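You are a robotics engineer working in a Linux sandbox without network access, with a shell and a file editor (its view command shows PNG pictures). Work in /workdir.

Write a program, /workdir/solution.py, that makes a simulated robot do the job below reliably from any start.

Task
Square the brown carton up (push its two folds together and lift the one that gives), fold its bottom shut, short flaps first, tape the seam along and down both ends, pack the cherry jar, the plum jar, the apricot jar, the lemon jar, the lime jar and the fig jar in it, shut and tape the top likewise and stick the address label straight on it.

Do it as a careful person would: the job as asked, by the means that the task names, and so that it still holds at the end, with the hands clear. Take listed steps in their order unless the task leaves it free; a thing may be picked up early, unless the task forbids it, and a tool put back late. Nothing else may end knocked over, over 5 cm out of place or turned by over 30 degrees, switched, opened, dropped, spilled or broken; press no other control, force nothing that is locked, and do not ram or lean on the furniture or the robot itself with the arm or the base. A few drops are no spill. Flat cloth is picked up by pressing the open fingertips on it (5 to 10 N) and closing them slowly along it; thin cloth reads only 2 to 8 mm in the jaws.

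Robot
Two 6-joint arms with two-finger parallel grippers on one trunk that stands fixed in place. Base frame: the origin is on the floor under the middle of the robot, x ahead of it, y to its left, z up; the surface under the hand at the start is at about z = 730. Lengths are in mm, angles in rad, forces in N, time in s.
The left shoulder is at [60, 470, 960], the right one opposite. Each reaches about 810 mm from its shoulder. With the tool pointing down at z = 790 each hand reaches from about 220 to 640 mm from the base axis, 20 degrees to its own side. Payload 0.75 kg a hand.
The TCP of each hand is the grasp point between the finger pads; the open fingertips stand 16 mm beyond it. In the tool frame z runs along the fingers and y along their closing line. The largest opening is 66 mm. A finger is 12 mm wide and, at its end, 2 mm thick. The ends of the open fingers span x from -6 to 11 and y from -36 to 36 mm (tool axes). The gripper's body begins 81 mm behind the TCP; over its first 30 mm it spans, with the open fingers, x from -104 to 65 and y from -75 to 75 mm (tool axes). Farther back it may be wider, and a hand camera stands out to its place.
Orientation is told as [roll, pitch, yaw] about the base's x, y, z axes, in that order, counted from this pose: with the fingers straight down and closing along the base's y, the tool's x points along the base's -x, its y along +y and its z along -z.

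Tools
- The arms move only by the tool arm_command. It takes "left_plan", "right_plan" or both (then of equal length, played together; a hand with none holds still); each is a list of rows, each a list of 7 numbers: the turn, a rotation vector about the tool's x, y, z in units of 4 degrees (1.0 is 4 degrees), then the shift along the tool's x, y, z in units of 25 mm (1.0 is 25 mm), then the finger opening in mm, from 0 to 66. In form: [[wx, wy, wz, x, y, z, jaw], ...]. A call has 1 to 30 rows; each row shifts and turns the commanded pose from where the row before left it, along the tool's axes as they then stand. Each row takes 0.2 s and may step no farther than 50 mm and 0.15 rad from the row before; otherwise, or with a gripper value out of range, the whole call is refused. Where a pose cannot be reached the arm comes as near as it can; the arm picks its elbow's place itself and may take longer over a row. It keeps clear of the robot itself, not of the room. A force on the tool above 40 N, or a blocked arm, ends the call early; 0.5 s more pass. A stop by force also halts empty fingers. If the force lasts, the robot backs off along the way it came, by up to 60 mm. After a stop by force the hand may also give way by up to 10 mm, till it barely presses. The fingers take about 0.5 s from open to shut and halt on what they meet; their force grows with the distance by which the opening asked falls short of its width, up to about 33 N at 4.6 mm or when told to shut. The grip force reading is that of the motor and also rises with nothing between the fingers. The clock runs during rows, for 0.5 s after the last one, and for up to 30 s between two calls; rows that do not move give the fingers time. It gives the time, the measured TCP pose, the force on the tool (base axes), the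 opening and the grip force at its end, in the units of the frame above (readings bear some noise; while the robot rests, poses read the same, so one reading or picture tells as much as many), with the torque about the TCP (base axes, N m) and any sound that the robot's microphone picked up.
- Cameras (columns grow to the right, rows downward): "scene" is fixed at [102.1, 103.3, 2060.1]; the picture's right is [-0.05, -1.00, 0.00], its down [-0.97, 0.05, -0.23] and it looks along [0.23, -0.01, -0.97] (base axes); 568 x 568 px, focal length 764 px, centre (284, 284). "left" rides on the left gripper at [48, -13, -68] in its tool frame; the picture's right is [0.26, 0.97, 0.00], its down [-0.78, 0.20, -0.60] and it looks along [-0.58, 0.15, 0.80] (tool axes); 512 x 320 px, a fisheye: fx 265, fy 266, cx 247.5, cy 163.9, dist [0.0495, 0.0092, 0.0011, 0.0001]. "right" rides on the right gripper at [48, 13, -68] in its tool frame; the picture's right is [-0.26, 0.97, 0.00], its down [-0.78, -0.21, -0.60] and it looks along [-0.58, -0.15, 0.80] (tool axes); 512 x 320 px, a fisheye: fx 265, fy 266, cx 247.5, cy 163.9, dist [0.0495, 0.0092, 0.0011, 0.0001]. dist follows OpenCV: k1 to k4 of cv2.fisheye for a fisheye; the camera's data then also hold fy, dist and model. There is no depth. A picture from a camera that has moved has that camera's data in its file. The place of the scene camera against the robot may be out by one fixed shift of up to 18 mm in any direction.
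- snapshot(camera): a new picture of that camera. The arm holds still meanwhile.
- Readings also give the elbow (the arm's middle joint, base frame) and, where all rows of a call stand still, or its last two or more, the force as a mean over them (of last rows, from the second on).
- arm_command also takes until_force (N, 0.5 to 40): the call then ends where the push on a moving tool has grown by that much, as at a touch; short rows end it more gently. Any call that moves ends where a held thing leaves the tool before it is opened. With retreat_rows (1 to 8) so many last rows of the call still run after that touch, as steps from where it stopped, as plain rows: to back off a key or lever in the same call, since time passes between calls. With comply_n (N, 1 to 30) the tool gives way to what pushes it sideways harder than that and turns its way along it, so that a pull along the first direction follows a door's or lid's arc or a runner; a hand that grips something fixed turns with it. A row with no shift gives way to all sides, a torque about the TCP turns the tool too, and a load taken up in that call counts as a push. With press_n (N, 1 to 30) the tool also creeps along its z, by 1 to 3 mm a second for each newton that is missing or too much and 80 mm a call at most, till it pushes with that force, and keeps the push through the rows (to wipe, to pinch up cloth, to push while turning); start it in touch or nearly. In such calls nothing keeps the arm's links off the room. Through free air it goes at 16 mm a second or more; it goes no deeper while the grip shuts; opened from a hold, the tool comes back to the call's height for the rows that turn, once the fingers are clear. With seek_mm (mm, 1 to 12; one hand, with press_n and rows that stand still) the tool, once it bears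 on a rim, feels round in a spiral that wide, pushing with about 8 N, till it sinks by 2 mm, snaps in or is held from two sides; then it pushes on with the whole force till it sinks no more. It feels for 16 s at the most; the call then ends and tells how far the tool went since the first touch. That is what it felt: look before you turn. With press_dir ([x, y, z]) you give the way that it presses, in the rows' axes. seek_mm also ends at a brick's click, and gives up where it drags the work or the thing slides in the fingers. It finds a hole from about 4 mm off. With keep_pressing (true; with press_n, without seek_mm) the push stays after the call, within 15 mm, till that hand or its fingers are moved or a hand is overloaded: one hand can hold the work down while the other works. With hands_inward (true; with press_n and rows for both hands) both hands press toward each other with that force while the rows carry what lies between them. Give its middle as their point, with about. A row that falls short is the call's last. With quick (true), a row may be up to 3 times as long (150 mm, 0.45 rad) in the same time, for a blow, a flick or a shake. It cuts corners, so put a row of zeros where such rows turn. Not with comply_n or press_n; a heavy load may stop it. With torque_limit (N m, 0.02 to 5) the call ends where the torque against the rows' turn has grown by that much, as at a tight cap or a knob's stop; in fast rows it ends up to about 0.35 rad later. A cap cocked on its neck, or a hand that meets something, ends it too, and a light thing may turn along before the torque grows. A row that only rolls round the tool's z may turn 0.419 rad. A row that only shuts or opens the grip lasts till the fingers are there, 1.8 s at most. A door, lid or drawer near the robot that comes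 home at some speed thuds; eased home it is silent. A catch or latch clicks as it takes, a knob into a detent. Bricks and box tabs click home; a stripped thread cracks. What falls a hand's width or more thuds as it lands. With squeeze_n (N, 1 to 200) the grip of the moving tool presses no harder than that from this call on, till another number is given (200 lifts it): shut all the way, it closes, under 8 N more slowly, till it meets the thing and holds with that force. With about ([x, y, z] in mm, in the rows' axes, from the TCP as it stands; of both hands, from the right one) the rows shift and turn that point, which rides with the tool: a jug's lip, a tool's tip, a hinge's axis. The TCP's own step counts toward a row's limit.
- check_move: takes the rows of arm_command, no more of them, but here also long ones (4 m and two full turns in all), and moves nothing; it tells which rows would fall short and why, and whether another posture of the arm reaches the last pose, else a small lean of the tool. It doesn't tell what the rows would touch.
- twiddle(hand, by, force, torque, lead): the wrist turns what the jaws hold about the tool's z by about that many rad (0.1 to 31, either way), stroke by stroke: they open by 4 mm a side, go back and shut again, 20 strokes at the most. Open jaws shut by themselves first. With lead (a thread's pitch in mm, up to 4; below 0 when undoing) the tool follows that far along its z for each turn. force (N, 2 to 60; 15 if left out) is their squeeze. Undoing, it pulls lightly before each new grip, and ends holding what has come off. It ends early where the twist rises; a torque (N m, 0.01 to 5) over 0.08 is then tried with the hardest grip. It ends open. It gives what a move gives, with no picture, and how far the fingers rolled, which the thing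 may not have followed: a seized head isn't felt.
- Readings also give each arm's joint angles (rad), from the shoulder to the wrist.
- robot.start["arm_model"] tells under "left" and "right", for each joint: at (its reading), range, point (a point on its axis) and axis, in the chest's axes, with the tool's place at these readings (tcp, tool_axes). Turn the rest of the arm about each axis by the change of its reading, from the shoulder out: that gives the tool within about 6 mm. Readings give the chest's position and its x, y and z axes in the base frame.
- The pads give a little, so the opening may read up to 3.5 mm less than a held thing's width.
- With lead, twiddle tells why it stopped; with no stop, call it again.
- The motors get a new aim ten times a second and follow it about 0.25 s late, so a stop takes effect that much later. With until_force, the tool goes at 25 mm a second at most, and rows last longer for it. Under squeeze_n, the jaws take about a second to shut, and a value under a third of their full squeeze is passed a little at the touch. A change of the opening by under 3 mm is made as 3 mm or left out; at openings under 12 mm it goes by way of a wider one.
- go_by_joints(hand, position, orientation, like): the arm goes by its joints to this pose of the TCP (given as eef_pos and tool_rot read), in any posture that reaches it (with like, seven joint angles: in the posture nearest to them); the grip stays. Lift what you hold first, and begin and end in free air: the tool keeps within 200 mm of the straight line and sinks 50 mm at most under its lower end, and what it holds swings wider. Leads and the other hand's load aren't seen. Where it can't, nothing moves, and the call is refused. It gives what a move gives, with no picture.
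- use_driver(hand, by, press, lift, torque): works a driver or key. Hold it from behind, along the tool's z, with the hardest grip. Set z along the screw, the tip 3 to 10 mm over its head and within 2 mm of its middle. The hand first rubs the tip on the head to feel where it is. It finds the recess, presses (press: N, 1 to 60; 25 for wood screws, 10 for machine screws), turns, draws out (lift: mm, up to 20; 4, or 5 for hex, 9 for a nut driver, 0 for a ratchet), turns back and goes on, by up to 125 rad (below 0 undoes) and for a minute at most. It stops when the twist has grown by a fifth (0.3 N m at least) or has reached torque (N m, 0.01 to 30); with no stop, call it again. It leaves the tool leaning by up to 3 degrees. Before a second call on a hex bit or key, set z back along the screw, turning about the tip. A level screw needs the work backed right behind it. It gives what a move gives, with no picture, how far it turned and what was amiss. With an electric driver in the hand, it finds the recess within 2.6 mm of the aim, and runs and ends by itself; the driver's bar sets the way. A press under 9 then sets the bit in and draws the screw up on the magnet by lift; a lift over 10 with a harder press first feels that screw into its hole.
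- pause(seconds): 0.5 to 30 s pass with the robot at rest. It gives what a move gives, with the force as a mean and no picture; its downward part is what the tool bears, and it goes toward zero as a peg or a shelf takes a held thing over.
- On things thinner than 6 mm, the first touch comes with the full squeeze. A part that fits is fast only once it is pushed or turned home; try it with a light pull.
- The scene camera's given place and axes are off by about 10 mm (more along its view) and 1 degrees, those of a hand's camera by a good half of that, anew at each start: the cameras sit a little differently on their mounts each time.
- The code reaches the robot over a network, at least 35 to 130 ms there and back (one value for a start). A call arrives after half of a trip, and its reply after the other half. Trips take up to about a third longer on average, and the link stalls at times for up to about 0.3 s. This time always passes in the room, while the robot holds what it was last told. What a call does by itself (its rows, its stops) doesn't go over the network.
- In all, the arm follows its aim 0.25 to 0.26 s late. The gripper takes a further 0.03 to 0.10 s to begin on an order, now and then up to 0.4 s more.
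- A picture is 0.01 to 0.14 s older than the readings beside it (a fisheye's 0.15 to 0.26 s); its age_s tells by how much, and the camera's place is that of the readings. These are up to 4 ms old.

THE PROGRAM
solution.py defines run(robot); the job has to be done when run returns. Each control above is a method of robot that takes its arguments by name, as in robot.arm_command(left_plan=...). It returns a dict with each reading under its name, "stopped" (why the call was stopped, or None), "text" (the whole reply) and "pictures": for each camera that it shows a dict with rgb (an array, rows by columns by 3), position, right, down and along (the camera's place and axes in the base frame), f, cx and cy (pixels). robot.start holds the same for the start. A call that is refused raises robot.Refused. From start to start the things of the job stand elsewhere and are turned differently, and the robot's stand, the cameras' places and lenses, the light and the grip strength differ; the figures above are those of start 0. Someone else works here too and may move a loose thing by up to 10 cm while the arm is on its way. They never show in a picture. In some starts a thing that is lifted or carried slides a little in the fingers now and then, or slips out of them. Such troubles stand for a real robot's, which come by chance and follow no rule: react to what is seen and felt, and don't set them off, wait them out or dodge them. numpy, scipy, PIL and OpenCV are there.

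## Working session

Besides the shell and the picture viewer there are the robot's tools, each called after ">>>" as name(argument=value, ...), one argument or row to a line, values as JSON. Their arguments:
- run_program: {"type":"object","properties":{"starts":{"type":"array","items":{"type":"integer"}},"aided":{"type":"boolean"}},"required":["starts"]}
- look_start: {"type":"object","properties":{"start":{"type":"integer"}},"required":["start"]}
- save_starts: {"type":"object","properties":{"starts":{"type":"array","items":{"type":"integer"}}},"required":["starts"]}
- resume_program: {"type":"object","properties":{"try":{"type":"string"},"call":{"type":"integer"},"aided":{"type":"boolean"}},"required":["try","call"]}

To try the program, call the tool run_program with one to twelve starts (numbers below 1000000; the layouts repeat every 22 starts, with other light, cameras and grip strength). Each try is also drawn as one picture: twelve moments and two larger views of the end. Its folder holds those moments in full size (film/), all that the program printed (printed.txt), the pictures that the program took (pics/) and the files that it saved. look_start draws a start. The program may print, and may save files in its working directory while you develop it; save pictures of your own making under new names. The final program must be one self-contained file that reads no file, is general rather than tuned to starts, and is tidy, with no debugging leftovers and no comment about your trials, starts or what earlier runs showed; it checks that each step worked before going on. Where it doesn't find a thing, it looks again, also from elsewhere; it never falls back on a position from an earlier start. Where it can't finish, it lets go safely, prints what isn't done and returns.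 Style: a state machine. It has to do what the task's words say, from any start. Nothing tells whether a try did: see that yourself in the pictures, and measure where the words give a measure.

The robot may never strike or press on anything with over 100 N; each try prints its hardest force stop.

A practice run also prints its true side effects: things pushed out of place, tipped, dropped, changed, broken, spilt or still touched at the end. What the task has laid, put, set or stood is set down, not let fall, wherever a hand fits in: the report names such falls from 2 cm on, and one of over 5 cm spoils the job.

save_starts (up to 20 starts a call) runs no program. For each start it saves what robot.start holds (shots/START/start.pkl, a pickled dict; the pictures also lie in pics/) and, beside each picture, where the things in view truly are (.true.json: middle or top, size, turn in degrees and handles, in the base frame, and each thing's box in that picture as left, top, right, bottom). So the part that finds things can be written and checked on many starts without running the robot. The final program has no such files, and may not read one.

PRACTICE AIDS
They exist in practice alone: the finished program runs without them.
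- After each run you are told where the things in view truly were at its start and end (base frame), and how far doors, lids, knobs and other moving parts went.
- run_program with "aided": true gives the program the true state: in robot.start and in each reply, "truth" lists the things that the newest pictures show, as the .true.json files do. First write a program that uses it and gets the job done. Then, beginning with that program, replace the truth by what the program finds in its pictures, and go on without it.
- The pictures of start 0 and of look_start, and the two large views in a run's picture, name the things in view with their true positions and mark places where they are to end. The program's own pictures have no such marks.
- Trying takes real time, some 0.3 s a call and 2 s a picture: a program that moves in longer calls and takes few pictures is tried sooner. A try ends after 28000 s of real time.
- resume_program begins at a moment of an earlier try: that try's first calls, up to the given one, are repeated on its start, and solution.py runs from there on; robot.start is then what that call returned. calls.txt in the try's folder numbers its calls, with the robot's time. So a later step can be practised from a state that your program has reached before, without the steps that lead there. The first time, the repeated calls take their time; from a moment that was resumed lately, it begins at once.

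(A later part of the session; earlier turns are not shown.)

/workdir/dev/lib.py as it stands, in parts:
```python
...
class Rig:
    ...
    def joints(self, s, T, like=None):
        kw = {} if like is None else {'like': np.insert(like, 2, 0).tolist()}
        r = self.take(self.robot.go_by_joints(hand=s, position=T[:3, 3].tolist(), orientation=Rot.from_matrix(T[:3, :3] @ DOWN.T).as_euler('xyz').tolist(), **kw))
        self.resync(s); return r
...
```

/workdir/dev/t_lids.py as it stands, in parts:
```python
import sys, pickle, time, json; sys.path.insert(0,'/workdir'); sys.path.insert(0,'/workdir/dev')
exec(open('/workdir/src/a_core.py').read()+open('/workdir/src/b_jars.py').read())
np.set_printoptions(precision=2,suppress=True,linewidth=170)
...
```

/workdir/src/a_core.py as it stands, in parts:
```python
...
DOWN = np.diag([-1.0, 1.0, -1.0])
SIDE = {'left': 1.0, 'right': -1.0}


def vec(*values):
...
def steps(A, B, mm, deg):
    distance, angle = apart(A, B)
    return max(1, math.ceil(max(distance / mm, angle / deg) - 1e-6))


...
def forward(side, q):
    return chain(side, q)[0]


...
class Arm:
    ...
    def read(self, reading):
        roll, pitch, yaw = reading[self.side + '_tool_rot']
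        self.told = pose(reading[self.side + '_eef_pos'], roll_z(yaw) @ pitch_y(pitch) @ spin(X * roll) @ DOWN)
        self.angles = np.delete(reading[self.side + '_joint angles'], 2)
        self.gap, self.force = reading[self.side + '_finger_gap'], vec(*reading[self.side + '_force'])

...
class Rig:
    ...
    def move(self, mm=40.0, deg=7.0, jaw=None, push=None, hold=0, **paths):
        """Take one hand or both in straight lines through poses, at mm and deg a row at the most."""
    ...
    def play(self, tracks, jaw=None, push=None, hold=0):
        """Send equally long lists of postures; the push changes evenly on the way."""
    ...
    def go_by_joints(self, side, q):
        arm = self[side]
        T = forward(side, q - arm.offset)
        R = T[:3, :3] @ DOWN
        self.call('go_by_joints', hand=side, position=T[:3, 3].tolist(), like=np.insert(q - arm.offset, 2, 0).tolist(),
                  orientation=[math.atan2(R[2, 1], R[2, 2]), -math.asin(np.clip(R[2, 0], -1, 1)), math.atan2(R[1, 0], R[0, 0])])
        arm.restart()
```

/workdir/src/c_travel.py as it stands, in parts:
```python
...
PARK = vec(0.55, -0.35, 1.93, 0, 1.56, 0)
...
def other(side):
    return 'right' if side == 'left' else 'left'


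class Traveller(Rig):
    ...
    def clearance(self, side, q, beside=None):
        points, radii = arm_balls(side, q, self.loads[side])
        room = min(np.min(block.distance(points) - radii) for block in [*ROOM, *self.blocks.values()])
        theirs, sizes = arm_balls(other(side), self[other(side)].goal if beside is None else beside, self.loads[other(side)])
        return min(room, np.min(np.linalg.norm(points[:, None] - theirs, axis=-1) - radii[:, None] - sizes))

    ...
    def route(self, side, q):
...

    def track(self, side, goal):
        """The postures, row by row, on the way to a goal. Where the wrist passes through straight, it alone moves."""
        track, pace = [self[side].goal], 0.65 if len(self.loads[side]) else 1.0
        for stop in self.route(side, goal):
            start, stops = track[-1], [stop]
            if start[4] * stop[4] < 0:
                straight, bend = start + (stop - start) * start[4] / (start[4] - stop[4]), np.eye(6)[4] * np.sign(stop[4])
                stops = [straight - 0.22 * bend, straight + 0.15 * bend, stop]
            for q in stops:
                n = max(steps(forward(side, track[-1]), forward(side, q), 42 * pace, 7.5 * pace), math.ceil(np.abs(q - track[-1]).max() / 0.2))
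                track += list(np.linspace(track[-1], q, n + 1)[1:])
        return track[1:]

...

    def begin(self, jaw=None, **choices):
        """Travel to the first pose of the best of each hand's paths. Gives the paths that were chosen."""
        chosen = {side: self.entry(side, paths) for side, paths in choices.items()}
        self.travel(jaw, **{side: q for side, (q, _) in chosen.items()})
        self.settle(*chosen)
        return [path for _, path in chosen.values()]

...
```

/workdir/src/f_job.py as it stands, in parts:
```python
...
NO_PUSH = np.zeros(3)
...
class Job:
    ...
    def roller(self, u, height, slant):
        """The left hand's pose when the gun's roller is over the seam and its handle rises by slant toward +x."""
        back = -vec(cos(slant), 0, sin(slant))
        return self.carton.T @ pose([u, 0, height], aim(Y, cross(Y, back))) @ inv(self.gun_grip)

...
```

```bash
cd /workdir; cat src/d_carton.py src/e_gun.py; cat dev/harness.py
```

```text
# ---------------------------------------------------------------- the carton

LONG, SHORT, DEEP, FLAP, CARD = 210.0, 150.0, 112.0, 75.0, 3.0
SHORT_FLAPS, LONG_FLAPS = (0, 2), (1, 3)


class Lying:
    """The carton flat or on its side. Its frame is on the table under the lower long wall, x toward its top end."""

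    def __init__(self, x, y, yaw, opening):
        self.values, self.opening = vec(x, y, yaw, opening), opening
        self.T = pose([x, y, TABLE], turn(Z, yaw))
        self.slope = vec(0, -cos(opening), sin(opening)) * SHORT
        self.middle = self.T @ pose(self.slope / 2)

    def block(self):
        return Block(self.middle, [DEEP / 2 + FLAP, (LONG + abs(self.slope[1])) / 2, self.slope[2] / 2 + 8])


class Standing:
    """The carton on one end. Its frame is in the middle of the upper rim, x along the long walls.

    The upper flaps are numbered from +x round to the left; their angles count inward from upright.
    """

    def __init__(self, x, y, yaw, skew, *flaps, rim):
        self.values, self.yaw, self.skew, self.flaps, self.rim = vec(x, y, yaw, skew, *flaps), yaw, skew, vec(*flaps), rim
        self.T = pose([x, y, rim], turn(Z, yaw))
        self.u, self.v, self.middle = self.T[:3, :3].T[0], self.T[:3, :3].T[1], self.T[:3, 3]

    def flap(self, i, angle=None):
        """A flap's frame: in the middle of its hinge, y out of its outer face and z toward its edge."""
        sign = 1 if i < 2 else -1
        if i in SHORT_FLAPS:
            place, outward = vec(sign * 106, 0, -4), sign * level(self.skew)
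        else:
            place, outward = sign * 76 * level(90 + self.skew), sign * Y
        return self.T @ pose(place, aim(Z, outward) @ turn(X, self.flaps[i] if angle is None else angle))

    def folded(self, angles):
        return Standing(*self.values[:4], *[angles.get(i, a) for i, a in enumerate(self.flaps)], rim=self.rim)

    def block(self):
        out = FLAP * np.sin(np.radians(np.clip(-self.flaps, 0, 90)))
        top = self.rim + FLAP * max(map(cos, self.flaps))
        return Block(shifted(self.T, ((top + TABLE) / 2 - self.rim) * Z),
                     [108 + out[::2].max(), 78 + out[1::2].max(), (top - TABLE) / 2])


# ---------------------------------------------------------------- the tape gun
# Its frame is in the roller's middle: x away from the handle, y to the side of the roll, z along the roller.

GUN_GRASP = pose([-182, 32, -4], turn(X, 180))
GUN_BALLS = np.array([[0, 0, 0, 28], [-20, 25, 0, 28], [-106, 58, 0, 58], [-200, 32, 0, 20], [-280, 32, 0, 20]], float)


def gun_load(grip):
    return np.column_stack([apply(grip, GUN_BALLS[:, :3]), GUN_BALLS[:, 3]])


# ---- dev only
import pickle, sys, types, base64, traceback
np.set_printoptions(precision=2, suppress=True, linewidth=170)
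DRY = False
_M = types.ModuleType('sol'); sys.modules['sol'] = _M; _mod = Rig.__module__
for _n, _c in list(globals().items()):
    if isinstance(_c, type) and _c.__module__ == _mod and _n[0] != '_' and _n not in dir(__import__('builtins')): _c.__module__ = 'sol'; setattr(_M, _n, _c)
_call = Rig.call
def _logged(self, name, **a):
    self.n = getattr(self, 'n', 0) + 1
    r = _call(self, name, **a)
    if 'truth' in r: self.truth = {t['name'].replace('brown carton ', ''): t for t in r['truth']}
    if 'time' in r: self.time = r['time']
    if 'left_force' in r: self.F = {s: r[s + '_force'] for s in SIDE}
    odd = [l[:150] for l in r['text'].split('\n') if l and not l.startswith(('left_', 'right_', 'chest', 'time', 'left joints allow', 'right joints allow', 'hardest press', 'stops so far'))]
    if odd and name not in ('snapshot', 'go_by_joints'): print('  note:', odd)
    return r
Rig.call = _logged
_pic = Rig.picture
def _picture(self, camera):
    p = _pic(self, camera)
    if not DRY:
        pickle.dump(dict(pic=p.__dict__.copy(), truth=getattr(self, 'truth', None), q={s: self[s].q for s in SIDE}, state=getattr(self, 'state', None), fix=getattr(self, 'fix', None),
                         expect=getattr(self, 'expected', None)), open(f'p_{self.n:03d}_{camera}.pkl', 'wb'))
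    return p
Rig.picture = _picture
def _ints(v): return np.round(v).astype(int).tolist()
def true_tube(g):
    t = g.truth; th = getattr(g, 'th', 90.0)
    for k in ('left wall', 'right wall'):
        if k in t: th = t[k]['now']
    if 'back wall' in t: th = 180 - t['back wall']['now']
    g.th = th; d = vec(-cos(th), sin(th), 0) * 75; u = 105 * X
    P = {'back wall': d, 'left wall': u, 'right wall': -u}
    for e, s in (('bottom', -1), ('top', 1)):
        P[f'front {e} flap'] = -d + Z * 56 * s; P[f'back {e} flap'] = d + Z * 56 * s
        P[f'left {e} flap'] = u + Z * 52 * s; P[f'right {e} flap'] = -u + Z * 52 * s
    A = [p for k, p in P.items() if k in t]; B = [t[k]['pivot'] if 'flap' in k else t[k]['centre'] for k in P if k in t]
    if 'inside' in t: A.append(-d + vec(0, 75, -50)); B.append(t['inside']['top'])
    if len(A) < 3: return None
    A = np.array(A); B = np.array(B, float); U, _, V = np.linalg.svd((B - B.mean(0)).T @ (A - A.mean(0)))
    R = U @ np.diag([1, 1, np.linalg.det(U @ V)]) @ V
    return g.fix @ pose(B.mean(0) - R @ A.mean(0), R), th, P
def true_carton(g, guess):
    r = true_tube(g)
    if r is None: return guess
    C, th, P = r
    if abs(C[2, 2]) < 0.7:
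        p = apply(C, P['front top flap'] * (1, 1, 0)); L = Lying(p[0], p[1], heading(C[:3, 2]), th); L.tilt = C[2, :3]
        return L
    end = 'top' if C[2, 2] > 0 else 'bottom'; ref = guess.yaw if isinstance(guess, Standing) else 40
    yaw = ref + wrap(heading(C[:3, 0]) - ref, 180); flaps = list(guess.flaps) if isinstance(guess, Standing) else [0] * 4
    for k, p in P.items():
        if end in k and k in g.truth: flaps[round((heading(C[:3, :3] @ (p * (1, 1, 0))) - yaw) / 90) % 4] = g.truth[k]['now']
    S = Standing(*C[:2, 3], yaw, wrap(heading(C[:3, :3] @ P['back wall']) - yaw - 90, 180), *flaps, rim=guess.rim if isinstance(guess, Standing) else C[2, 3] + 56); S.tilt = vec(*C[2, :2], C[2, 3] + 56)
    return S
def _show(c): return f"{type(c).__name__[0]}{_ints(c.values)}" + (f" t{np.round(c.tilt, 2).tolist()}" if hasattr(c, 'tilt') else '')
def _note(self, tag):
    g = self.rig; t = f"  [{getattr(g, 'time', 0):.0f}] {tag}"
    for s in SIDE:
        m = g[s]; A = m.at
        if np.abs(m.goal - PARK).max() > 0.06: t += f" {s[0].upper()} e{_ints(A[:3,3]-m.aimed[:3,3])} {apart(A,m.aimed)[1]:.0f}d F{_ints(g.F[s])} g{m.gap:.0f}"
    if not DRY and hasattr(g, 'fix') and self.carton is not None: t += ' ' + _show(true_carton(g, self.carton))
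    if not DRY and len(g.loads['left']) and 'red tape gun' in g.truth and hasattr(self, 'gun_grip'):
        B = inv(true_carton(g, self.carton).T) @ true_gun(g, g['left'].at[:3, :3] @ self.gun_grip[:3, :3]); t += f" roller{_ints(B[:3, 3])} h{math.degrees(math.atan2(-B[2, 0], -B[0, 0])):.0f} ax{_ints(57 * B[[0, 2], 2])}"
    if not DRY and not QUIET: print(t.replace(', ', ','))
Job.note = _note
_expect = Job.expect
def _expect2(self, c): _expect(self, c); self.rig.expected = (type(c).__name__, c.values, getattr(c, 'rim', None))
Job.expect = _expect2
def _true_look(self, park=True):
    g = self.rig
    if park: g.park()
    if DRY: return self.expect(self.carton or Lying(*DRY_FLAT))
    self.scene = g.picture('scene')
    if not hasattr(g, 'fix'):
        d = np.array([self.jars[k] - g.truth[k + ' jar']['centre'] for k in self.jars if k + ' jar' in g.truth]); g.fix = pose([*np.median(d, 0)[:2], 0]); print('  fix', g.fix[:2, 3], 'spread', d[:, :2].std(0))
    self.expect(true_carton(g, self.carton)); print(f"  [{g.time:.0f}] look {_show(self.carton)}".replace(', ', ','))
if not hasattr(Job, 'look') or TRUE_LOOK: Job.look = _true_look
def _dump(job, state):
    g = job.rig; keep = g.robot, g.reading; g.robot = g.reading = None
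    sc = job.__dict__.pop('scene', None); job.scene = sc if state == 'make_room' else None; pickle.dump((job, state), open(f'ck_{g.n:03d}_{state}.pkl', 'wb')); g.robot, g.reading = keep; job.scene = sc
def run(robot):
    if RESUME:
        job, state = pickle.loads(base64.b64decode(RESUME)); job.rig.robot = robot; job.rig.reading = robot.start
        for a in job.rig.arms.values(): a.read(robot.start)
        state = FIRST or state
    else: job, state = Job(robot), 'survey'
    last = None; count = 0
    while state not in ('end', STOP):
        job.rig.state = state; print(f"{state} @{getattr(job.rig, 'n', 0)}"); count = count + 1 if state == last else 0; last = state
        if count > 7: break
        try: state = getattr(job, state)()
        except Trouble as e:
            print('TROUBLE', e, [f.lineno for f in traceback.extract_tb(sys.exc_info()[2])][1:]); job.note('at'); 
            if not DRY: job.rig.picture('scene')
            break
        if not DRY: _dump(job, state)
def true_gun(g, guess):
    t = g.truth.get('red tape gun')
    if not t: return None
    c = np.array(t['centre']); h = np.array(t['handles'][0]); yaw = math.radians(t['yaw'])
    def res(w):
        R = guess @ spin(w)
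        return [*(R @ vec(-93.4, -18.3, 0) - (h - c)), 100 * (math.acos(np.clip(R[2, 2], -1, 1)) - math.radians(t['tilt'])), 100 * (R[1, 0] * math.cos(yaw) - R[0, 0] * math.sin(yaw)), *(w * 0.5)]
    R = guess @ spin(least_squares(res, np.full(3, 1e-3)).x)
    return g.fix @ pose(c + R @ vec(141.5, -50.5, 0), R)
def _find_gun(self, close=False):
    g = self.rig
    if DRY: return pose([550, 459, 755])
    if not close:
        g.begin(56, left=[[pose([450, 520, 1000], turn(Z, 150) @ DOWN)]]); g.picture('scene')
    g.picture('left'); G = true_gun(g, np.eye(3)); print('  gun', _ints(G[:3, 3]), round(heading(G[:3, 0]))); return G
def _feel_gun(self):
    g = self.rig; A = g['left'].at
    if DRY: H = pose(0 * Z, turn(Y, -8)) @ inv(GUN_GRASP)
    else:
        g.picture('left'); H = inv(A) @ true_gun(g, A[:3, :3] @ getattr(self, 'gun_grip', inv(GUN_GRASP))[:3, :3]); print('  grip', _ints(H[:3, 3]), _ints(np.degrees(rotvec(H[:3, :3] @ GUN_GRASP[:3, :3]))))
    self.gun_grip = H; g.loads['left'] = gun_load(H)
if not hasattr(Job, 'find_gun') or TRUE_LOOK: Job.find_gun = _find_gun; Job.feel_gun = _feel_gun
_travel = Traveller.travel
def _tr(self, jaw=None, **goals):
    _travel(self, jaw, **goals)
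    for s in goals:
        if np.abs(self[s].q - self[s].goal).max() > 0.1: print('  OFF', s, self[s].q, self[s].goal)
Traveller.travel = _tr
```

```bash
cd /workdir; cat src/f_job.py
```

```text
# ---------------------------------------------------------------- the job

SURVEY = {'left': [(0.3, 0.7, 0.8, 0.1, 1.8, -1.3), (0.6, 0.9, 0.6, 1.0, 1.6, 0.7), (0.8, 0.1, 2.1, 1.5, 0.5, 0.0),
                   (1.1, 0.3, 1.7, -0.2, 0.6, -0.9), (1.4, 0.8, 0.8, -0.6, 1.6, 0.2)],
          'right': [(1.5, 0.8, 0.9, -1.1, 1.7, -1.4), (1.3, 0.5, 1.4, -0.6, 1.8, 0.1), (1.0, -0.1, 2.3, -1.0, 0.5, -0.7),
                    (0.6, 0.0, 2.0, 1.1, 0.5, 0.0), (0.4, 0.5, 1.2, 0.2, 1.6, -1.2)]}
FLAT_PLACE = pose([392, 195, TABLE], turn(Z, -12))  # where both arms can square the carton
FOLD_PLACE = (350, 115, 48)  # x, y and yaw at which both arms can fold the flaps of the standing carton
TAPE_PLACE = (345, 60, 27)
PACK_PLACE = (325, 38, 46)
TOP_TAPE_PLACE = (378, 0, 33)
FLAT_HALF = vec(DEEP / 2 + FLAP, (LONG + SHORT) / 2, 0)
NO_PUSH = np.zeros(3)


def in_the_way(p, flat):
    """Whether a jar at p stands where the carton or the hands will have to be, with the flat carton's middle at flat."""
    for t in (0, 0.3, 0.6, 1):
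        a, b, _ = apply(inv(blend(flat, FLAT_PLACE, t)), p)
        if abs(a) < 152 and abs(b) < 201 or abs(a) < 50 and abs(b) < 275:
            return True
    return math.hypot(p[0] - 335, p[1] - 50) < 168


JAR_IN_HAND = vec(2, 0, 4)


def jar_hold(lid, yaw, lean):
    """The pose in which a hand holds a jar by its top, leaning toward the heading yaw."""
    R = aim(leaning(level(yaw), lean), level(yaw + 90))
    return pose(lid - 9 * Z - R @ JAR_IN_HAND, R)


class Job:
    tries = 0

    def __init__(self, robot):
        self.rig, self.jars, self.carton = Traveller(robot), {}, None

    def survey(self):
        rig = self.rig
        for side in SIDE:
            rig.go_by_joints(side, PARK)
        pictures = [rig.picture('scene')]
        for left, right in zip(SURVEY['left'], SURVEY['right']):
            rig.travel(66, left=vec(*left), right=vec(*right))
            pictures += [rig.picture(side) for side in SIDE]
        rig.park()
        self.jars = calibrate(rig, pictures)
        for arm in rig.arms.values():
            arm.goal = arm.goal + arm.offset
        self.look()
        return 'make_room'

    # ------------------------------------------------------------ handling jars

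    def find_jar(self, name, side):
        """Where a jar is now, as the hand's camera sees it or, failing that, the scene camera."""
        for camera in (side, 'scene'):
            if camera == 'scene':
                self.rig.park()
            picture = self.rig.picture(camera)
            lid = trace_lid(picture, self.jars[name])
            if lid and lid_name(lid[1]) == name:
                return lid[0]
            found = [p for other, p in find_lids(picture) if other == name]
            if found:
                return min(found, key=lambda p: np.linalg.norm(p - self.jars[name]))
        raise Trouble(f'the {name} jar is not to be seen')

    def free_spots(self):
        return bare_spots(self.scene)

    def clear_of_jars(self, T, name):
        """Whether the open hand at T keeps off all jars but the named one."""
        points, radii = apply(T, HAND_BALLS[:, :3]), HAND_BALLS[:, 3]
        for other, p in self.jars.items():
            beside, above = np.linalg.norm((points - p)[:, :2], axis=1) - JAR_RADIUS, points[:, 2] - p[2]
            if other != name and np.min(np.hypot(np.maximum(beside, 0), np.maximum(above, 0)) - radii) < 5:
                return False
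        return True

    def jar_paths(self, name, lid, lean):
        """The ways down to a jar's place with the hand leaning so."""
        holds = [jar_hold(lid, yaw, lean) for yaw in range(0, 360, 15)]
        return [[shifted(backed(T, 35), 50 * Z), backed(T, 35), T] for T in holds if self.clear_of_jars(T, name)]

    def take_jar(self, name, side, lean):
        rig = self.rig
        rig.park(other(side))
        for _ in range(3):
            path, = rig.begin(66, **{side: self.jar_paths(name, self.jars[name], lean)})
            shift = self.find_jar(name, side) - self.jars[name]
            self.jars[name] = self.jars[name] + shift
            if np.linalg.norm(shift) < 12:
                break
        path = [shifted(T, shift) for T in path]
        rig.move(**{side: path[1:]}, mm=16, hold=1)
        self.note('at jar')
        rig.grip(side, 0, hold=2)
        rig.loads[side] = [[0, 0, 17, 30]]
        rig.move(**{side: shifted(path[-1], 85 * Z)}, mm=20)
        self.note('lifted')
        if rig[side].gap < 38:
            raise Trouble(f'the {name} jar is not in the hand')

    def set_jar(self, side, path, jaw):
        rig = self.rig
        rig.move(**{side: path[1:]}, mm=14, hold=1)
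        self.note('jar down')
        held = rig[side].gap > 38
        rig.grip(side, jaw, hold=1)
        rig.loads[side] = ()
        rig.move(**{side: path[-2::-1]}, mm=22)
        if not held:
            raise Trouble('the jar has slipped out of the hand')

    def holds_for(self, name):
        """The hands and leans with which a jar can be taken."""
        return [(side, lean) for lean in (12, 28, 42) for side in ('right', 'left')
                if self.rig.can(side, self.jar_paths(name, self.jars[name], lean))]

    def make_room(self):
        """Stand the jars that are in the way to one side."""
        flat = self.carton.middle
        spots = [p for p in self.free_spots() if not in_the_way(p, flat)]
        for name in sorted((name for name, p in self.jars.items() if in_the_way(p, flat)), key=lambda name: self.jars[name][1]):
            holds = self.holds_for(name)
            for spot in sorted(spots, key=lambda p: np.linalg.norm(p - self.jars[name])):
                if any(np.linalg.norm(spot - p) < 70 for other, p in self.jars.items() if other != name):
                    continue
                for side, lean in holds:
                    paths = self.jar_paths(name, spot, lean)
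                    if self.rig.can(side, paths):
                        self.take_jar(name, side, lean)
                        self.set_jar(side, *self.rig.begin(**{side: paths}), jaw=62)
                        self.jars[name] = spot
                        return 'make_room'
        self.look()
        return 'slide'

    # ------------------------------------------------------------ setting the carton up

    def slide(self):
        """If the flat carton lies far off, push it nearer with two fingertips astride a corner."""
        rig, flat = self.rig, self.carton.middle
        way = (FLAT_PLACE - flat)[:3, 3] * (1, 1, 0)
        if np.linalg.norm(way) < (110 if way[0] > 0 else 90):
            return 'square'
        corner = max((vec(a, b, 0) for a in (-1, 1) for b in (-1, 1)), key=lambda c: -way @ flat[:3, :3] @ (c * FLAT_HALF))
        inward = -unit(flat[:3, :3] @ corner)
        touch = apply(flat, corner * FLAT_HALF) * (1, 1, 0) + TABLE * Z + 28 * inward
        side = 'left' if touch[1] > 0 else 'right'
        start = tip(touch, aim(-Z, cross(Z, inward)))
        path = [shifted(start, 55 * Z - 22 * inward), shifted(start, -22 * inward), start, shifted(start, 0.8 * way)]
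        path, = rig.begin(66, **{side: either_roll(path)})
        rig.move(**{side: shifted(path[1], 6 * Z)}, mm=15, hold=1)
        depth, = rig.touch_down(side)
        rig.move(**{side: [shifted(T, (8 - depth) * Z) for T in path[2:]]}, mm=12)
        self.note('pushed')
        rig.move(**{side: shifted(path[-1], 55 * Z - 15 * inward)}, mm=20)
        self.expect(Lying(*(self.carton.values + (*(0.8 * way[:2]), 0, 0))))
        self.look()
        return 'make_room'

    def square(self):
        """Push the folds together, follow the one that rises, and bend the walls well past square so that they stay.

        The flat carton buckles only if it is pushed between its two layers. So each hand stands on the table,
        leaning such that one corner of a fingertip is as high as the middle of its fold.
        """
        rig, found, G = self.rig, self.carton.T, FLAT_PLACE @ pose(-40 * Y)
        gap = (13, 16, 10)[self.tries % 3]
        corners = vec(6, 0, 16), vec(0, gap / 2 + 2, 16)

        def hands(way, opening, squeeze, left_lean, right_lean, roll=90, left_up=0, right_up=150, lift=0):
            wall, F, R = vec(0, -cos(opening), sin(opening)), blend(found, G, way), blend(found, G, max(way, 0.3))[:3, :3]
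            points = (106 - squeeze) * Y + left_up * wall + (2.5 + lift) * Z, (squeeze - 105) * Y + right_up * wall + (gap + 4) * sin(28) * Z
            axes = R @ turn(X, -left_lean) @ turn(Z, roll) @ DOWN, R @ turn(X, right_lean) @ DOWN
            return [pose(apply(F, p) - A @ corner, A) for p, A, corner in zip(points, axes, (corners[0] * (roll / 90, 1, 1), corners[1]))]

        stages = [(0, 0, -17, 11, 28), (0, 0, -9, 11, 28), (0, 0, 4, 11, 28), (0, 3, 3, 11, 28, 90, 0, 150, 1), (0, 15, 3, 11, 28, 90, 0, 150, 3),
                  (0, 30, 3, 11, 30, 90, 0, 148, 5), (0.5, 55, 3, 15, 38, 90, 0, 146, 6), (1, 75, 3, 26, 45, 90, 0, 143, 6),
                  (1, 80, -3, 36, 45, 30, 25, 141), (1, 84, -2, 50, 45, 0, 40, 141), (1, 100, 0, 65, 45, 0, 55, 140),
                  (1, 120, 0, 70, 45, 0, 60, 140)]
        left, right = zip(*[hands(*stage) for stage in stages])
        rig.begin({'left': 0, 'right': gap}, left=[[shifted(left[0], 60 * Z), *left]], right=[[shifted(right[0], 60 * Z), *right]])
        rig.move(left=shifted(left[0], 6 * Z), right=shifted(right[0], 6 * Z), mm=15, hold=1)
        left, right = [[shifted(T, (7.2 - depth) * Z) for T in path] for path, depth in zip((left, right), rig.touch_down(*SIDE))]
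        self.note('down')

        def span():
            return np.linalg.norm(apply(rig['left'].at, corners[0]) - apply(rig['right'].at, corners[1]))

        def squeeze(force):
            return {side: -SIDE[side] * force * found[:3, 1] for side in SIDE}

        rig.move(left=[shifted(left[0], 3 * Z), left[1]], right=[shifted(right[0], 3 * Z), right[1]], mm=8, hold=1)
        rig.settle(*SIDE, within=0.8)
        self.note('near')
        rig.move(left=left[2], right=right[2], mm=5, hold=1)
        flat = span()
        self.note('touch')
        rig.move(left=[left[3]] * 4, right=[right[3]] * 4, push=squeeze(20), hold=2)
        self.note(f'squeezed {flat:.0f} {span():.0f}')
        rig.move(left=left[4:6], right=right[4:6], mm=7, push=squeeze(12), hold=1)
        self.note(f'30 {span():.0f}')
        rig.move(left=left[6:8], right=right[6:8], mm=9, deg=4, push=NO_PUSH)
        self.note('75')
        rig.move(left=left[8:10], right=right[8:10], mm=9, deg=7)
        self.note('84')
        rig.move(left=left[10:], right=right[10:], mm=9, deg=4)
        self.note('120')
        across = G[:3, 1]
        rig.move(left=[shifted(left[-1], 22 * across + 10 * Z), shifted(left[-1], 90 * across + 110 * Z)], mm=25)
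        rig.move(right=shifted(right[-1], 30 * across - 35 * Z), mm=8, hold=15)
        self.note('135')
        rig.move(right=[shifted(right[-1], b * across + z * Z) for b, z in ((20, -5), (-10, 30), (-50, 70), (-100, 110))], mm=9)
        self.expect(Lying(*G[:2, 3], heading(G[:3, 0]), 88))
        self.look()
        return 'stand'

    def stand(self):
        """Take the upper bottom flap and stand the carton on its top end."""
        rig, lying = self.rig, self.carton
        start, yaw = lying.middle[:3, 3], lying.values[2]

        def hand(t):
            a = 90 * t
            middle = start + (FOLD_PLACE - start) * t * t
            middle[2] = TABLE + 76 * cos(a) + 131 * sin(a) + 22 * min(1, 3 * t)
            tube = pose(middle, turn(Z, yaw + (FOLD_PLACE[2] - 90 - yaw) * t * t) @ turn(Y, a))
            pitch = turn(Y, 19 - 17 * t)
            return tube @ pose([-113, lying.slope[1] / 2, 74.5], aim(pitch @ level(-8), pitch @ Z))

        path = [hand(t) for t in np.linspace(0, 1, 13)]
        path[0], path[1] = shifted(path[0], 13 * Z), shifted(path[1], 5 * Z)
        rig.begin(45, left=[[backed(path[0], 45), *path]])
        rig.move(left=path[0], mm=15, hold=1)
        self.pinch('left')
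        rig.move(left=path[1:], mm=18, deg=4)
        self.note('turned')
        rig.move(left=shifted(path[-1], -24 * Z), mm=8, hold=1)
        self.note('set')
        rig.grip('left', 45, hold=1)
        rig.move(left=shifted(path[-1], 30 * Z) @ pose(0 * Z, turn(X, -18)), mm=20)
        self.expect(Standing(*FOLD_PLACE, 0, 0, 0, 0, 0, rim=TABLE + FLAP + DEEP))
        self.look()
        return 'crease'

    def pinch(self, side):
        self.rig.grip(side, 0, hold=2)
        self.note('pinched')

    def expect(self, carton):
        self.carton = carton
        self.rig.blocks['carton'] = carton.block()

    # ------------------------------------------------------------ folding an end shut

    def crease(self):
        """Bend each short flap in between the long ones, where it keeps the carton square."""
        rig = self.rig
        for i in SHORT_FLAPS:
            carton = self.carton
            if carton.flaps[i] > 12:
                continue
            placed = Standing(*self.fold_place(), carton.skew / 2, *carton.flaps, rim=carton.rim)
            flaps = [carton.flap(i)] + [placed.flap(i, a) for a in (carton.flaps[i], 16, 32, 48, 35, 21)]
            path = [flap @ pose(60 * Z, DOWN) for flap in flaps]
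            path, = rig.begin(40, left=either_roll([backed(path[0], 55), *path, backed(path[-1], 55)]))
            rig.move(left=path[1], mm=20, hold=1)
            self.pinch('left')
            rig.move(left=path[2:-1], mm=12, deg=4)
            rig.grip('left', 40, hold=1)
            rig.move(left=path[-1], mm=25)
            self.expect(placed.folded({i: 20}))
            self.look()
        return 'fold_short'

    def fingertip(self, i, angle, lean, along=0.0):
        """The pose in which shut fingers bear on the outside of a flap that is at this angle."""
        inward = -self.carton.flap(i, 0)[:3, 1]
        return tip(apply(self.carton.flap(i, angle), [along, 0, 53 if i in SHORT_FLAPS else 48]), aim(leaning(inward, lean), cross(Z, inward)))

    def push_pair(self, flaps, last, rest, leans):
        """Push two opposite flaps in at once, so that the carton stays put, and let them come back gently to their rest."""
        rig, paths = self.rig, {}
        for side, i in zip(SIDE, flaps):
            inward, back = np.linspace(self.carton.flaps[i] - 25, last, 10), np.linspace(last, rest - 22, 5)
            path = [self.fingertip(i, a, np.interp(a, (70, last), leans)) for a in (*inward, *back)]
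            paths[side] = [shifted(path[0], 50 * Z), *path, shifted(path[-1], 80 * Z)]
        rig.begin(0, **{side: [path] for side, path in paths.items()})
        for part, mm, hold in ((slice(1, 2), 20, 0), (slice(2, 11), 10, 15), (slice(11, 16), 7, 0), (slice(16, 17), 25, 0)):
            rig.move(**{side: path[part] for side, path in paths.items()}, mm=mm, hold=hold)
            self.note('pair')
        self.expect(self.carton.folded(dict.fromkeys(flaps, rest)))
        self.look()

    def fold_short(self):
        """Bend the short flaps as far as they go, so that they stay nearly level."""
        self.push_pair(SHORT_FLAPS, 150, 82, (45, 30))
        return 'fold_long'

    def roll_flap(self, i, angle):
        """The right hand's pose as it holds a long flap by its near end."""
        end = 1 if i == 1 else -1
        return self.carton.flap(i, angle) @ pose([-88 * end, 0, 56], aim(leaning(end * X, 65), -end * Y))

    def fold_long(self):
        """Roll the first long flap in while the other hand keeps the far short flap out of its way."""
        rig, carton = self.rig, self.carton
        roll = [self.roll_flap(3, a) for a in np.linspace(carton.flaps[3], 55, 5)] + [self.roll_flap(3, 72)]
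        hold = [self.fingertip(0, a, lean, -10) for a, lean in ((60, 40), (100, 35))]
        rig.begin(40, right=[[backed(roll[0], 60), *roll]])
        rig.move(right=roll[0], mm=15, hold=1)
        self.pinch('right')
        rig.begin(0, left=[[shifted(hold[0], 70 * Z), *hold]])
        rig.move(left=hold, mm=15, hold=1)
        self.note('held')
        rig.move(right=roll[1:-1], mm=8, deg=3.5)
        self.note('55')
        rig.move(left=[shifted(hold[1], 25 * carton.u + 30 * Z), shifted(hold[1], 30 * carton.u + 30 * carton.v + 120 * Z)], mm=20)
        rig.park('left')
        rig.move(right=[roll[-1], self.roll_flap(3, 50)], mm=8, deg=4)
        self.expect(Standing(*self.tape_place(), carton.skew, 85, carton.flaps[1], 85, 31, rim=carton.rim))
        rig.move(right=[self.roll_flap(3, 50), self.roll_flap(3, 43)], mm=12, deg=3, hold=1)
        rig.grip('right', 25, hold=1)
        rig.move(right=backed(rig['right'].aimed, 60), mm=20)
        self.look()
        return 'fold_last'

    def fold_place(self):
        return FOLD_PLACE if self.carton.rim > 880 else PACK_PLACE

    def tape_place(self):
        return TAPE_PLACE if self.carton.rim > 880 else TOP_TAPE_PLACE

    def fold_last(self):
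        rig, carton = self.rig, self.carton
        roll = [self.roll_flap(1, a) for a in (*np.linspace(carton.flaps[1], 72, 6), 38)]
        roll, = rig.begin(40, right=either_roll([backed(roll[0], 60), *roll, backed(roll[-1], 60)]))
        rig.move(right=roll[1], mm=15, hold=1)
        self.pinch('right')
        rig.move(right=roll[2:-1], mm=8, deg=4)
        rig.grip('right', 25, hold=1)
        rig.move(right=roll[-1], mm=20)
        self.expect(carton.folded({1: 31}))
        self.look()
        return 'press_long'

    def press_long(self):
        self.push_pair(LONG_FLAPS, 98, 51, (45, 50))
        return 'fetch_gun'

    # ------------------------------------------------------------ taping

    def gun_path(self, gun):
        """From a view over the roll down to the handle; a little askew where the wrist would be at its end."""
        for askew in (0, 4, -4, 8, -8, 12, -12):
            grasp = gun @ GUN_GRASP @ pose(0 * Z, turn(Z, askew))
            path = [shifted(grasp, 100 * gun[:3, 0] + 150 * Z), shifted(grasp, 100 * Z), shifted(grasp, 45 * Z), grasp]
            if self.rig.can('left', [path], 0.06):
                return path
        raise Trouble('the tape gun is out of reach')

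    def fetch_gun(self):
        rig = self.rig
        gun = self.find_gun()
        for _ in range(3):
            rig.begin(56, left=[self.gun_path(gun)])
            gun, last = self.find_gun(close=True), gun
            if apart(gun, last)[0] < 25:
                break
        path = self.gun_path(gun)
        grasp = path[-1]
        rig.begin(left=[path[1:]])
        rig.move(left=path[2:], mm=16, hold=1)
        self.pinch('left')
        self.gun_home = grasp
        rig.move(left=shifted(grasp, 190 * Z), mm=15, hold=1)
        self.feel_gun()
        return 'hold_shut'

    def bar(self, u, v, height):
        """The pose in which the right fingers lie across the top of the carton."""
        return self.carton.T @ tip([u, v, 8 + height], aim(leaning(Y, 62), X))

    def hold_shut(self):
        rig = self.rig
        path = [self.bar(50, 38, 85), self.bar(50, 38, 55), self.bar(50, 24, 0)]
        rig.begin(30, right=[path])
        rig.move(right=path[1], mm=20)
        rig.move(right=path[2], mm=8, push=-10 * Z)
        rig.move(right=[path[2]] * 3, push=-22 * Z, hold=1)
        self.note('held')
        self.look(park=False)
        return 'tape'

    def roller(self, u, height, slant):
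        """The left hand's pose when the gun's roller is over the seam and its handle rises by slant toward +x."""
        back = -vec(cos(slant), 0, sin(slant))
        return self.carton.T @ pose([u, 0, height], aim(Y, cross(Y, back))) @ inv(self.gun_grip)

    def tape(self):
        rig = self.rig
        up = [(-160, -52, 98), (-100, -52, 98), (-100, -8, 98), (-98, 0, 90), (-85, 0, 80), (-5, -2, 70)]
        over = [(90, -2, 48), (108, -4, 40), (116, -14, 30), (104, -30, 26), (100, -55, 25), (100, -55, 55)]
        away = [(150, -45, 50), (150, 70, 50)]
        rig.begin(left=[[self.roller(-165, 40, 98)] + [self.roller(*stage) for stage in up + over + away]])
        self.feel_gun()
        rig.move(left=self.roller(*up[0]), mm=20, hold=1)
        self.note('before')
        for stage in up[1:]:
            rig.move(left=self.roller(*stage), mm=8, deg=3)
            self.note(str(stage))
        rig.move(right=self.bar(50, 24, 18), mm=10, push=NO_PUSH)
        rig.move(right=[self.bar(50, -50, 18), self.bar(0, -50, 18)], mm=20)
        rig.move(right=self.bar(0, -50, 0), mm=6, push=-22 * Z, hold=1)
        self.note('pinned')
        for stage in over:
            rig.move(left=self.roller(*stage), mm=8, deg=3)
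            self.note(str(stage))
        rig.move(left=[self.roller(*stage) for stage in away], mm=15)
        rig.move(right=self.bar(0, -50, 70), mm=15, push=NO_PUSH)
        rig.park('right')
        self.look(park=False)
        return 'return_gun'

    def return_gun(self):
        rig, home = self.rig, self.gun_home
        rig.begin(left=[[shifted(home, 190 * Z), shifted(home, 150 * Z)]])
        rig.move(left=shifted(home, 2 * Z), mm=12, hold=1)
        self.note('down')
        rig.grip('left', 56, hold=1)
        rig.loads['left'] = ()
        rig.move(left=shifted(home, 110 * Z), mm=25)
        self.look()
        return 'end'
```

```bash
cd /workdir; cat runs/058_start0/printed.txt | tail -30; tail -12 runs/058_start0/calls.txt | cut -c1-250; cat dev/env.py; cat dev/s7.py; cat dev/mk.py
```

```text
fetch_gun @152
  gun [561, 459, 759] 4
  gun [561, 459, 759] 4
  [316] pinched L e[-3,1,-2] 0d F[3,1,7] g22 S[341,55,23,0,87,51,87,53] t[0.0,0.0,917.03]
  grip [185, 36, 11] [-1, -6, 1]
hold_shut @171
  [332] held L e[0,1,0] 0d F[2,0,-6] g22 R e[2,0,-3] 0d F[6,7,28] g30 S[344,52,24,0,90,90,90,88] t[0.0,0.0,916.92] roller[369,295,19] h174 ax[7,57]
  [332] look S[344,52,24,0,90,90,90,88] t[0.0,0.0,916.92]
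tape @179
  note: ["left hand out of reach, approached as far as the arm can: row 22 (row 22: the arm can't take that pose from this posture; short by 5.0 mm and 0.035 ra"]
TROUBLE a move was cut short: out of reach [1246, 762, 1406, 757, 404]
  [338] at L e[0,1,0] 0d F[-2,2,-3] g22 R e[2,-1,-3] 1d F[3,5,28] g30 S[344,51,24,0,90,90,90,88] t[0.0,0.0,916.91] roller[76,22,69] h141 ax[1,20]
170 321.1 s pause
171 321.2 s snapshot
172 325.1 s arm_command
173 325.9 s arm_command
174 326.8 s arm_command
175 327.6 s arm_command
176 328.6 s arm_command
177 330.9 s arm_command
178 332.3 s arm_command
179 332.4 s snapshot
180 337.5 s arm_command
181 337.7 s snapshot
import sys, glob, pickle
exec(''.join(open(f).read() for f in sorted(glob.glob('/workdir/src/[a-y]_*.py'))))
np.set_printoptions(precision=2, suppress=True, linewidth=170)
class _R: start = pickle.load(open('/workdir/shots/0/start.pkl', 'rb'))
job = Job(_R); rig = job.rig
def best(side, paths):
    return max([rig.ease(side, q, p) for p in paths for q in postures(side, p[0])] + [-1])
def limits(side, path):
    q = postures(side, path[0]); 
    if not q: return 'far'
    q = q[0]; out = [q]
    for T in path[1:]:
        q = nearest_posture(side, T, q)
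        if q is None: return 'far'
        out.append(q)
    return np.min(out, 0), np.max(out, 0)
exec(open('/workdir/dev/env.py').read())
v = nearest_posture('left', viewpoint('left', [420, 520, 750], [0.3, 0.1, -1], 300, -Y), PARK); print(v)
gun = pose([561, 459, 759], turn(Z, 4)); rig['left'].offset = np.radians([1.2, .3, .5, -4.5, .5, -5.5])
import pickle, types
M = types.ModuleType('sol'); sys.modules['sol'] = M; M.__dict__.update(globals())
j, st = pickle.load(open(glob.glob('/workdir/runs/057*/ck_*fetch_gun.pkl')[0], 'rb')); rig = j.rig; job = j; print(np.degrees(rig['left'].offset))
path = job.gun_path(gun); q, _ = rig.entry('left', [path]); print(q, [rig.ease('left', p, path) for p in postures('left', path[0])])
rig['left'].goal = v
for t in rig.track('left', q): print(t)
"""mk.py [from=RUN:state[:k]] [first=state] [stop=state] [quiet] [see] [extra files] -> solution.py"""
import sys, glob, base64, os, py_compile
os.chdir('/workdir'); o = dict(a.split('=') for a in sys.argv[1:] if '=' in a); extra = [a for a in sys.argv[1:] if a.endswith('.py')]
src = ''.join(open(f).read() for f in sorted(glob.glob('src/[a-y]_*.py')))
resume = None
if 'from' in o:
    run, state, *k = o['from'].split(':'); d = sorted(glob.glob(f'runs/{run}*'))[-1]
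    f = sorted(glob.glob(f'{d}/ck_*_{state}.pkl'))[int(k[0]) if k else 0]; resume = base64.b64encode(open(f, 'rb').read()).decode()
    n = int(os.path.basename(f).split('_')[1]); print('resume', os.path.basename(d), n, open(d + '/calls.txt').read().split('\n')[n - 1])
src += f"\nRESUME = {resume!r}\nFIRST = {o.get('first')!r}\nSTOP = {o.get('stop')!r}\nQUIET = {'quiet' in sys.argv}\nTRUE_LOOK = {'see' not in sys.argv}\n"
src += open('dev/harness.py').read() + ''.join(open(f).read() for f in extra)
open('solution.py', 'w').write(src); py_compile.compile('solution.py', doraise=True)
```

```bash
cd /workdir; python3 - <<'E'
import re
s=open('src/c_travel.py').read()
a=s.index("    def track(self, side, goal):"); b=s.index("    def begin(self")
s=s[:a]+'''    def track(self, side, stops):
        """The postures, row by row, on the way through the stops."""
        track, pace = [self[side].goal], 0.65 if len(self.loads[side]) else 1.0
        for q in stops:
            n = max(steps(forward(side, track[-1]), forward(side, q), 42 * pace, 7.5 * pace), math.ceil(np.abs(q - track[-1]).max() / 0.2))
            track += list(np.linspace(track[-1], q, n + 1)[1:])
        return track[1:]

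    def follow(self, side, stops, jaw):
        """Go through the stops. Rows cannot take the wrist through straight, so there it goes by its joints."""
        start, ahead = self[side].goal, []
        for stop in stops:
            if start[4] * stop[4] < 0:
                straight, bend = start + (stop - start) * start[4] / (start[4] - stop[4]), np.eye(6)[4] * np.sign(stop[4])
                self.play({side: self.track(side, ahead + [straight - 0.3 * bend])}, jaw, NO_PUSH)
                self.go_by_joints(side, straight + 0.3 * bend)
                ahead = []
            start, ahead = stop, ahead + [stop]
        self.play({side: self.track(side, ahead)}, jaw, NO_PUSH)

    def travel(self, jaw=None, **goals):
        """Bring one hand or both to postures, keeping clear of the room and of each other."""
        if len(goals) == 2 and all(q[4] * self[side].goal[4] > 0 for side, q in goals.items()):
            tracks = {side: self.track(side, self.route(side, q)) for side, q in goals.items()}
            n = max(map(len, tracks.values()))
            tracks = {side: track + track[-1:] * (n - len(track)) for side, track in tracks.items()}
            apiece = min(self.clearance(side, q, PARK) for side in tracks for q in tracks[side])
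            if min(self.clearance('left', a, b) for a, b in zip(tracks['left'], tracks['right'])) > min(15, apiece - 1):
                return self.play(tracks, jaw, NO_PUSH)
        for side, q in goals.items():
            self.follow(side, self.route(side, q), jaw)

'''+s[b:]
open('src/c_travel.py','w').write(s)
s=open('src/a_core.py').read()
s=s.replace("SIDE = {'left': 1.0, 'right': -1.0}\n","SIDE = {'left': 1.0, 'right': -1.0}\nNO_PUSH = np.zeros(3)\n")
open('src/a_core.py','w').write(s)
s=open('src/f_job.py').read()
s=s.replace("NO_PUSH = np.zeros(3)\n","")
s=s.replace("""        self.feel_gun()
        return 'hold_shut'
""","""        self.feel_gun()
        return 'aim_gun'
""")
s=s.replace('''    def hold_shut(self):''','''    def aim_gun(self):
        self.rig.begin(left=[[self.roller(-165, 40, 98)] + [self.roller(*stage) for stage in TAPE_UP + TAPE_OVER + TAPE_AWAY]])
        self.feel_gun()
        self.note('aimed')
        return 'hold_shut'

    def hold_shut(self):''')
a=s.index("        up = [(-160"); b=s.index("        rig.move(left=self.roller(*up[0])")
s=s[:a]+"        up, over, away = TAPE_UP, TAPE_OVER, TAPE_AWAY\n"+s[b:]
s=s.replace("FLAT_HALF =","""TAPE_UP = [(-160, -52, 98), (-100, -52, 98), (-100, -8, 98), (-98, 0, 90), (-85, 0, 80), (-5, -2, 70)]
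TAPE_OVER = [(90, -2, 48), (108, -4, 40), (116, -14, 30), (104, -30, 26), (100, -55, 25), (100, -55, 55)]
TAPE_AWAY = [(150, -45, 50), (150, 70, 50)]
FLAT_HALF =""")
open('src/f_job.py','w').write(s)
E
python3 dev/mk.py from=058:hold_shut first=aim_gun
```

```text
resume 058_start0 171 171 321.2 s snapshot
```

>>> resume_program(
  try="058_start0",
  call=171,
  aided=true,
)

```text
start 0: the program ran to its end; ended at 416 s after 44 calls; force stops 0; side effects: none; picture: runs/059_start0/film.png
truly, at the start (base frame, mm): cherry jar middle [352.0, -91.0, 753.0], turned 42.0 degrees; brown carton inside top [357.0, 255.0, 808.0], turned -90.0 degrees; plum jar middle [296.0, -181.0, 753.0], turned 144.0 degrees; apricot jar middle [512.0, -121.0, 753.0], turned -179.0 degrees; lemon jar middle [577.0, 97.0, 753.0], turned -28.0 degrees; lime jar middle [504.0, -38.0, 753.0], turned -81.0 degrees; fig jar middle [438.0, -191.0, 753.0], turned 176.0 degrees; address label middle [624.0, -114.0, 805.0], turned -76.0 degrees; brown carton back wall middle [406.0, 105.0, 741.0], turned to 178.0 degrees (shut 90.0, open 0.0); brown carton back bottom flap middle [312.0, 105.0, 741.0], turned to 0.0 degrees (shut 90.0, open 0.0); brown carton right wall middle [406.0, 75.0, 734.0], turned to 2.0 degrees (shut 90.0, open 0.0); brown carton right bottom flap middle [316.0, 75.0, 734.0], turned to -0.0 degrees (shut 90.0, open 0.0); brown carton back top flap middle [500.0, 105.0, 741.0], turned to 0.0 degrees (shut 90.0, open 0.0); brown carton left wall middle [407.0, 285.0, 738.0], turned to 2.0 degrees (shut 90.0, open 0.0); brown carton front bottom flap middle [313.0, 255.0, 732.0], turned to 0.0 degrees (shut 90.0, open 0.0); brown carton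 left bottom flap middle [317.0, 285.0, 738.0], turned to 0.0 degrees (shut 90.0, open 0.0)
truly, at the end (base frame, mm): brown carton middle [320.0, 125.0, 861.0], turned -156.0 degrees; cherry jar middle [281.0, -117.0, 753.0], turned 42.0 degrees; brown carton inside top [352.0, 55.0, 911.0], turned -156.0 degrees; plum jar middle [296.0, -181.0, 753.0], turned 144.0 degrees; apricot jar middle [512.0, -121.0, 753.0], turned -179.0 degrees; lemon jar middle [577.0, 97.0, 753.0], turned -28.0 degrees; lime jar middle [504.0, -38.0, 753.0], turned -81.0 degrees; fig jar middle [438.0, -191.0, 753.0], turned 176.0 degrees; address label middle [624.0, -114.0, 805.0], turned -76.0 degrees; brown carton front bottom flap middle [336.0, 90.0, 917.0], turned to 90.2 degrees (shut 90.0, open 0.0); growing cup middle [295.0, -335.0, 752.0], turned -90.0 degrees; chives name plate middle [280.0, -435.0, 754.0], turned -90.0 degrees; brown carton left bottom flap middle [414.0, 83.0, 913.0], turned to 89.9 degrees (shut 90.0, open 0.0); growing cup middle [385.0, -335.0, 752.0], turned -90.0 degrees; brown carton right bottom flap middle [289.0, 27.0, 913.0], turned to 89.9 degrees (shut 90.0, open 0.0); thyme name plate middle [280.0, -510.0, 754.0], turned -90.0 degrees
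truly, parts that move: brown carton back wall turns from 90 (shut) to 0 (open) degrees: 178 at the start, 90.2 to 178 on the way, 90.2 at the end; brown carton back bottom flap turns from 90 (shut) to 0 (open) degrees: 0 at the start, 0 to 88.8 on the way, 88.8 at the end; brown carton right wall turns from 90 (shut) to 0 (open) degrees: 2 at the start, 2 to 89.8 on the way, 89.8 at the end; brown carton right bottom flap turns from 90 (shut) to 0 (open) degrees: -0 at the start, -0 to 90 on the way, 89.9 at the end; brown carton back top flap turns from 90 (shut) to 0 (open) degrees: 0 at the start, 0 to 0 on the way, 0 at the end; brown carton left wall turns from 90 (shut) to 0 (open) degrees: 2 at the start, 2 to 89.8 on the way, 89.8 at the end; brown carton front bottom flap turns from 90 (shut) to 0 (open) degrees: 0 at the start, 0 to 90.3 on the way, 90.2 at the end; brown carton left bottom flap turns from 90 (shut) to 0 (open) degrees: 0 at the start, 0 to 90 on the way, 89.9 at the end
 before L e[5,-1,5] 1d F[0,-1,1] g22 R e[2,0,-3] 0d F[0,2,25] g30 S[355,56,24,0,90,90,90,87] t[0.0,0.0,916.93] roller[-156,-2,-48] h98 ax[0,0]
  note: ['heard: rip']
  [354] (-100,-52,98) L e[-2,-2,3] 3d F[-2,-9,-6] g22 R e[2,0,-3] 0d F[0,2,27] g30 S[355,56,24,0,90,90,90,87] t[0.0,0.0,916.93] roller[-120,1,-55] h92 ax[-1,1]
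  note: ['heard: rip']
  [355] (-100,-8,98) L e[0,0,1] 4d F[-4,-3,-9] g22 R e[3,0,-3] 0d F[2,5,27] g30 S[355,56,24,0,90,90,90,87] t[0.0,0.0,916.93] roller[-119,0,-14] h92 ax[0,0]
  [357] (-98,0,90) L e[-2,-1,3] 3d F[-5,-3,-9] g22 R e[3,0,-3] 0d F[2,3,26] g30 S[355,56,24,0,90,90,90,87] t[0.0,0.0,916.93] roller[-120,-1,-1] h84 ax[1,0]
  note: ['heard: rip']
  [359] (-85,0,80) L e[-3,0,10] 4d F[-5,-3,-5] g22 R e[3,0,-3] 0d F[2,4,26] g30 S[355,56,24,0,90,90,90,87] t[0.0,0.0,916.93] roller[-112,-3,10] h72 ax[-1,-1]
  note: ['heard: rip, rip']
  [362] (-5,-2,70) L e[1,0,15] 3d F[-7,2,-1] g22 R e[5,-1,-3] 1d F[3,3,26] g30 S[354,57,24,0,90,90,90,88] t[0.0,0.0,916.93] roller[-21,-12,16] h64 ax[0,-3]
  note: ['heard: rip']
  [367] pinned L e[5,2,16] 3d F[-3,3,-1] g22 R e[2,0,-2] 0d F[1,0,25] g30 S[354,57,24,0,90,90,90,88] t[0.0,0.0,916.94] roller[-9,-10,15] h67 ax[-2,-2]
  note: ['heard: rip, rip']
  [372] (90,-2,48) L e[5,4,13] 3d F[-7,2,-1] g22 R e[2,1,-2] 1d F[0,-1,26] g30 S[354,58,24,0,90,90,90,89] t[0.0,0.0,916.93] roller[90,-9,14] h45 ax[-1,-2]
  [374] (108,-4,40) L e[7,6,11] 3d F[-6,1,-1] g22 R e[2,1,-2] 1d F[1,0,25] g30 S[354,58,24,0,90,90,90,89] t[0.0,0.0,916.93] roller[116,-11,6] h39 ax[-1,-3]
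  [376] (116,-14,30) L e[7,4,7] 3d F[-9,2,-3] g22 R e[2,1,-2] 1d F[0,-1,26] g30 S[354,58,24,0,90,90,90,89] t[0.0,0.0,916.93] roller[126,-11,-12] h31 ax[-1,-3]
  note: ['heard: snap, rip']
  [377] (104,-30,26) L e[10,6,8] 4d F[4,1,-1] g22 R e[2,1,-2] 1d F[1,0,26] g30 S[354,58,24,0,90,90,90,89] t[0.0,0.0,916.93] roller[121,-10,-31] h29 ax[-1,-3]
  note: ['heard: rip']
  [379] (100,-55,25) L e[12,8,9] 4d F[5,2,-2] g22 R e[2,1,-2] 1d F[0,-1,26] g30 S[354,58,24,0,90,90,90,89] t[0.0,0.0,916.93] roller[121,-8,-57] h28 ax[0,-3]
  [382] (100,-55,55) L e[12,9,7] 4d F[12,-1,-4] g22 R e[2,1,-2] 1d F[0,-2,26] g30 S[354,58,24,0,90,90,90,89] t[0.0,0.0,916.93] roller[127,-3,-55] h59 ax[0,-1]
  note: ['heard: snap']
  [390] look S[354,58,24,0,90,90,90,89] t[0.0,-0.0,916.9]
return_gun @206
  [408] down L e[3,6,4] 0d F[2,0,1] g22 S[354,58,24,0,90,90,90,89] t[0.0,-0.0,916.9] roller[365,291,-160] h177 ax[2,57]
  [416] look S[353,59,24,0,90,90,90,89] t[0.0,0.0,917.03]
```

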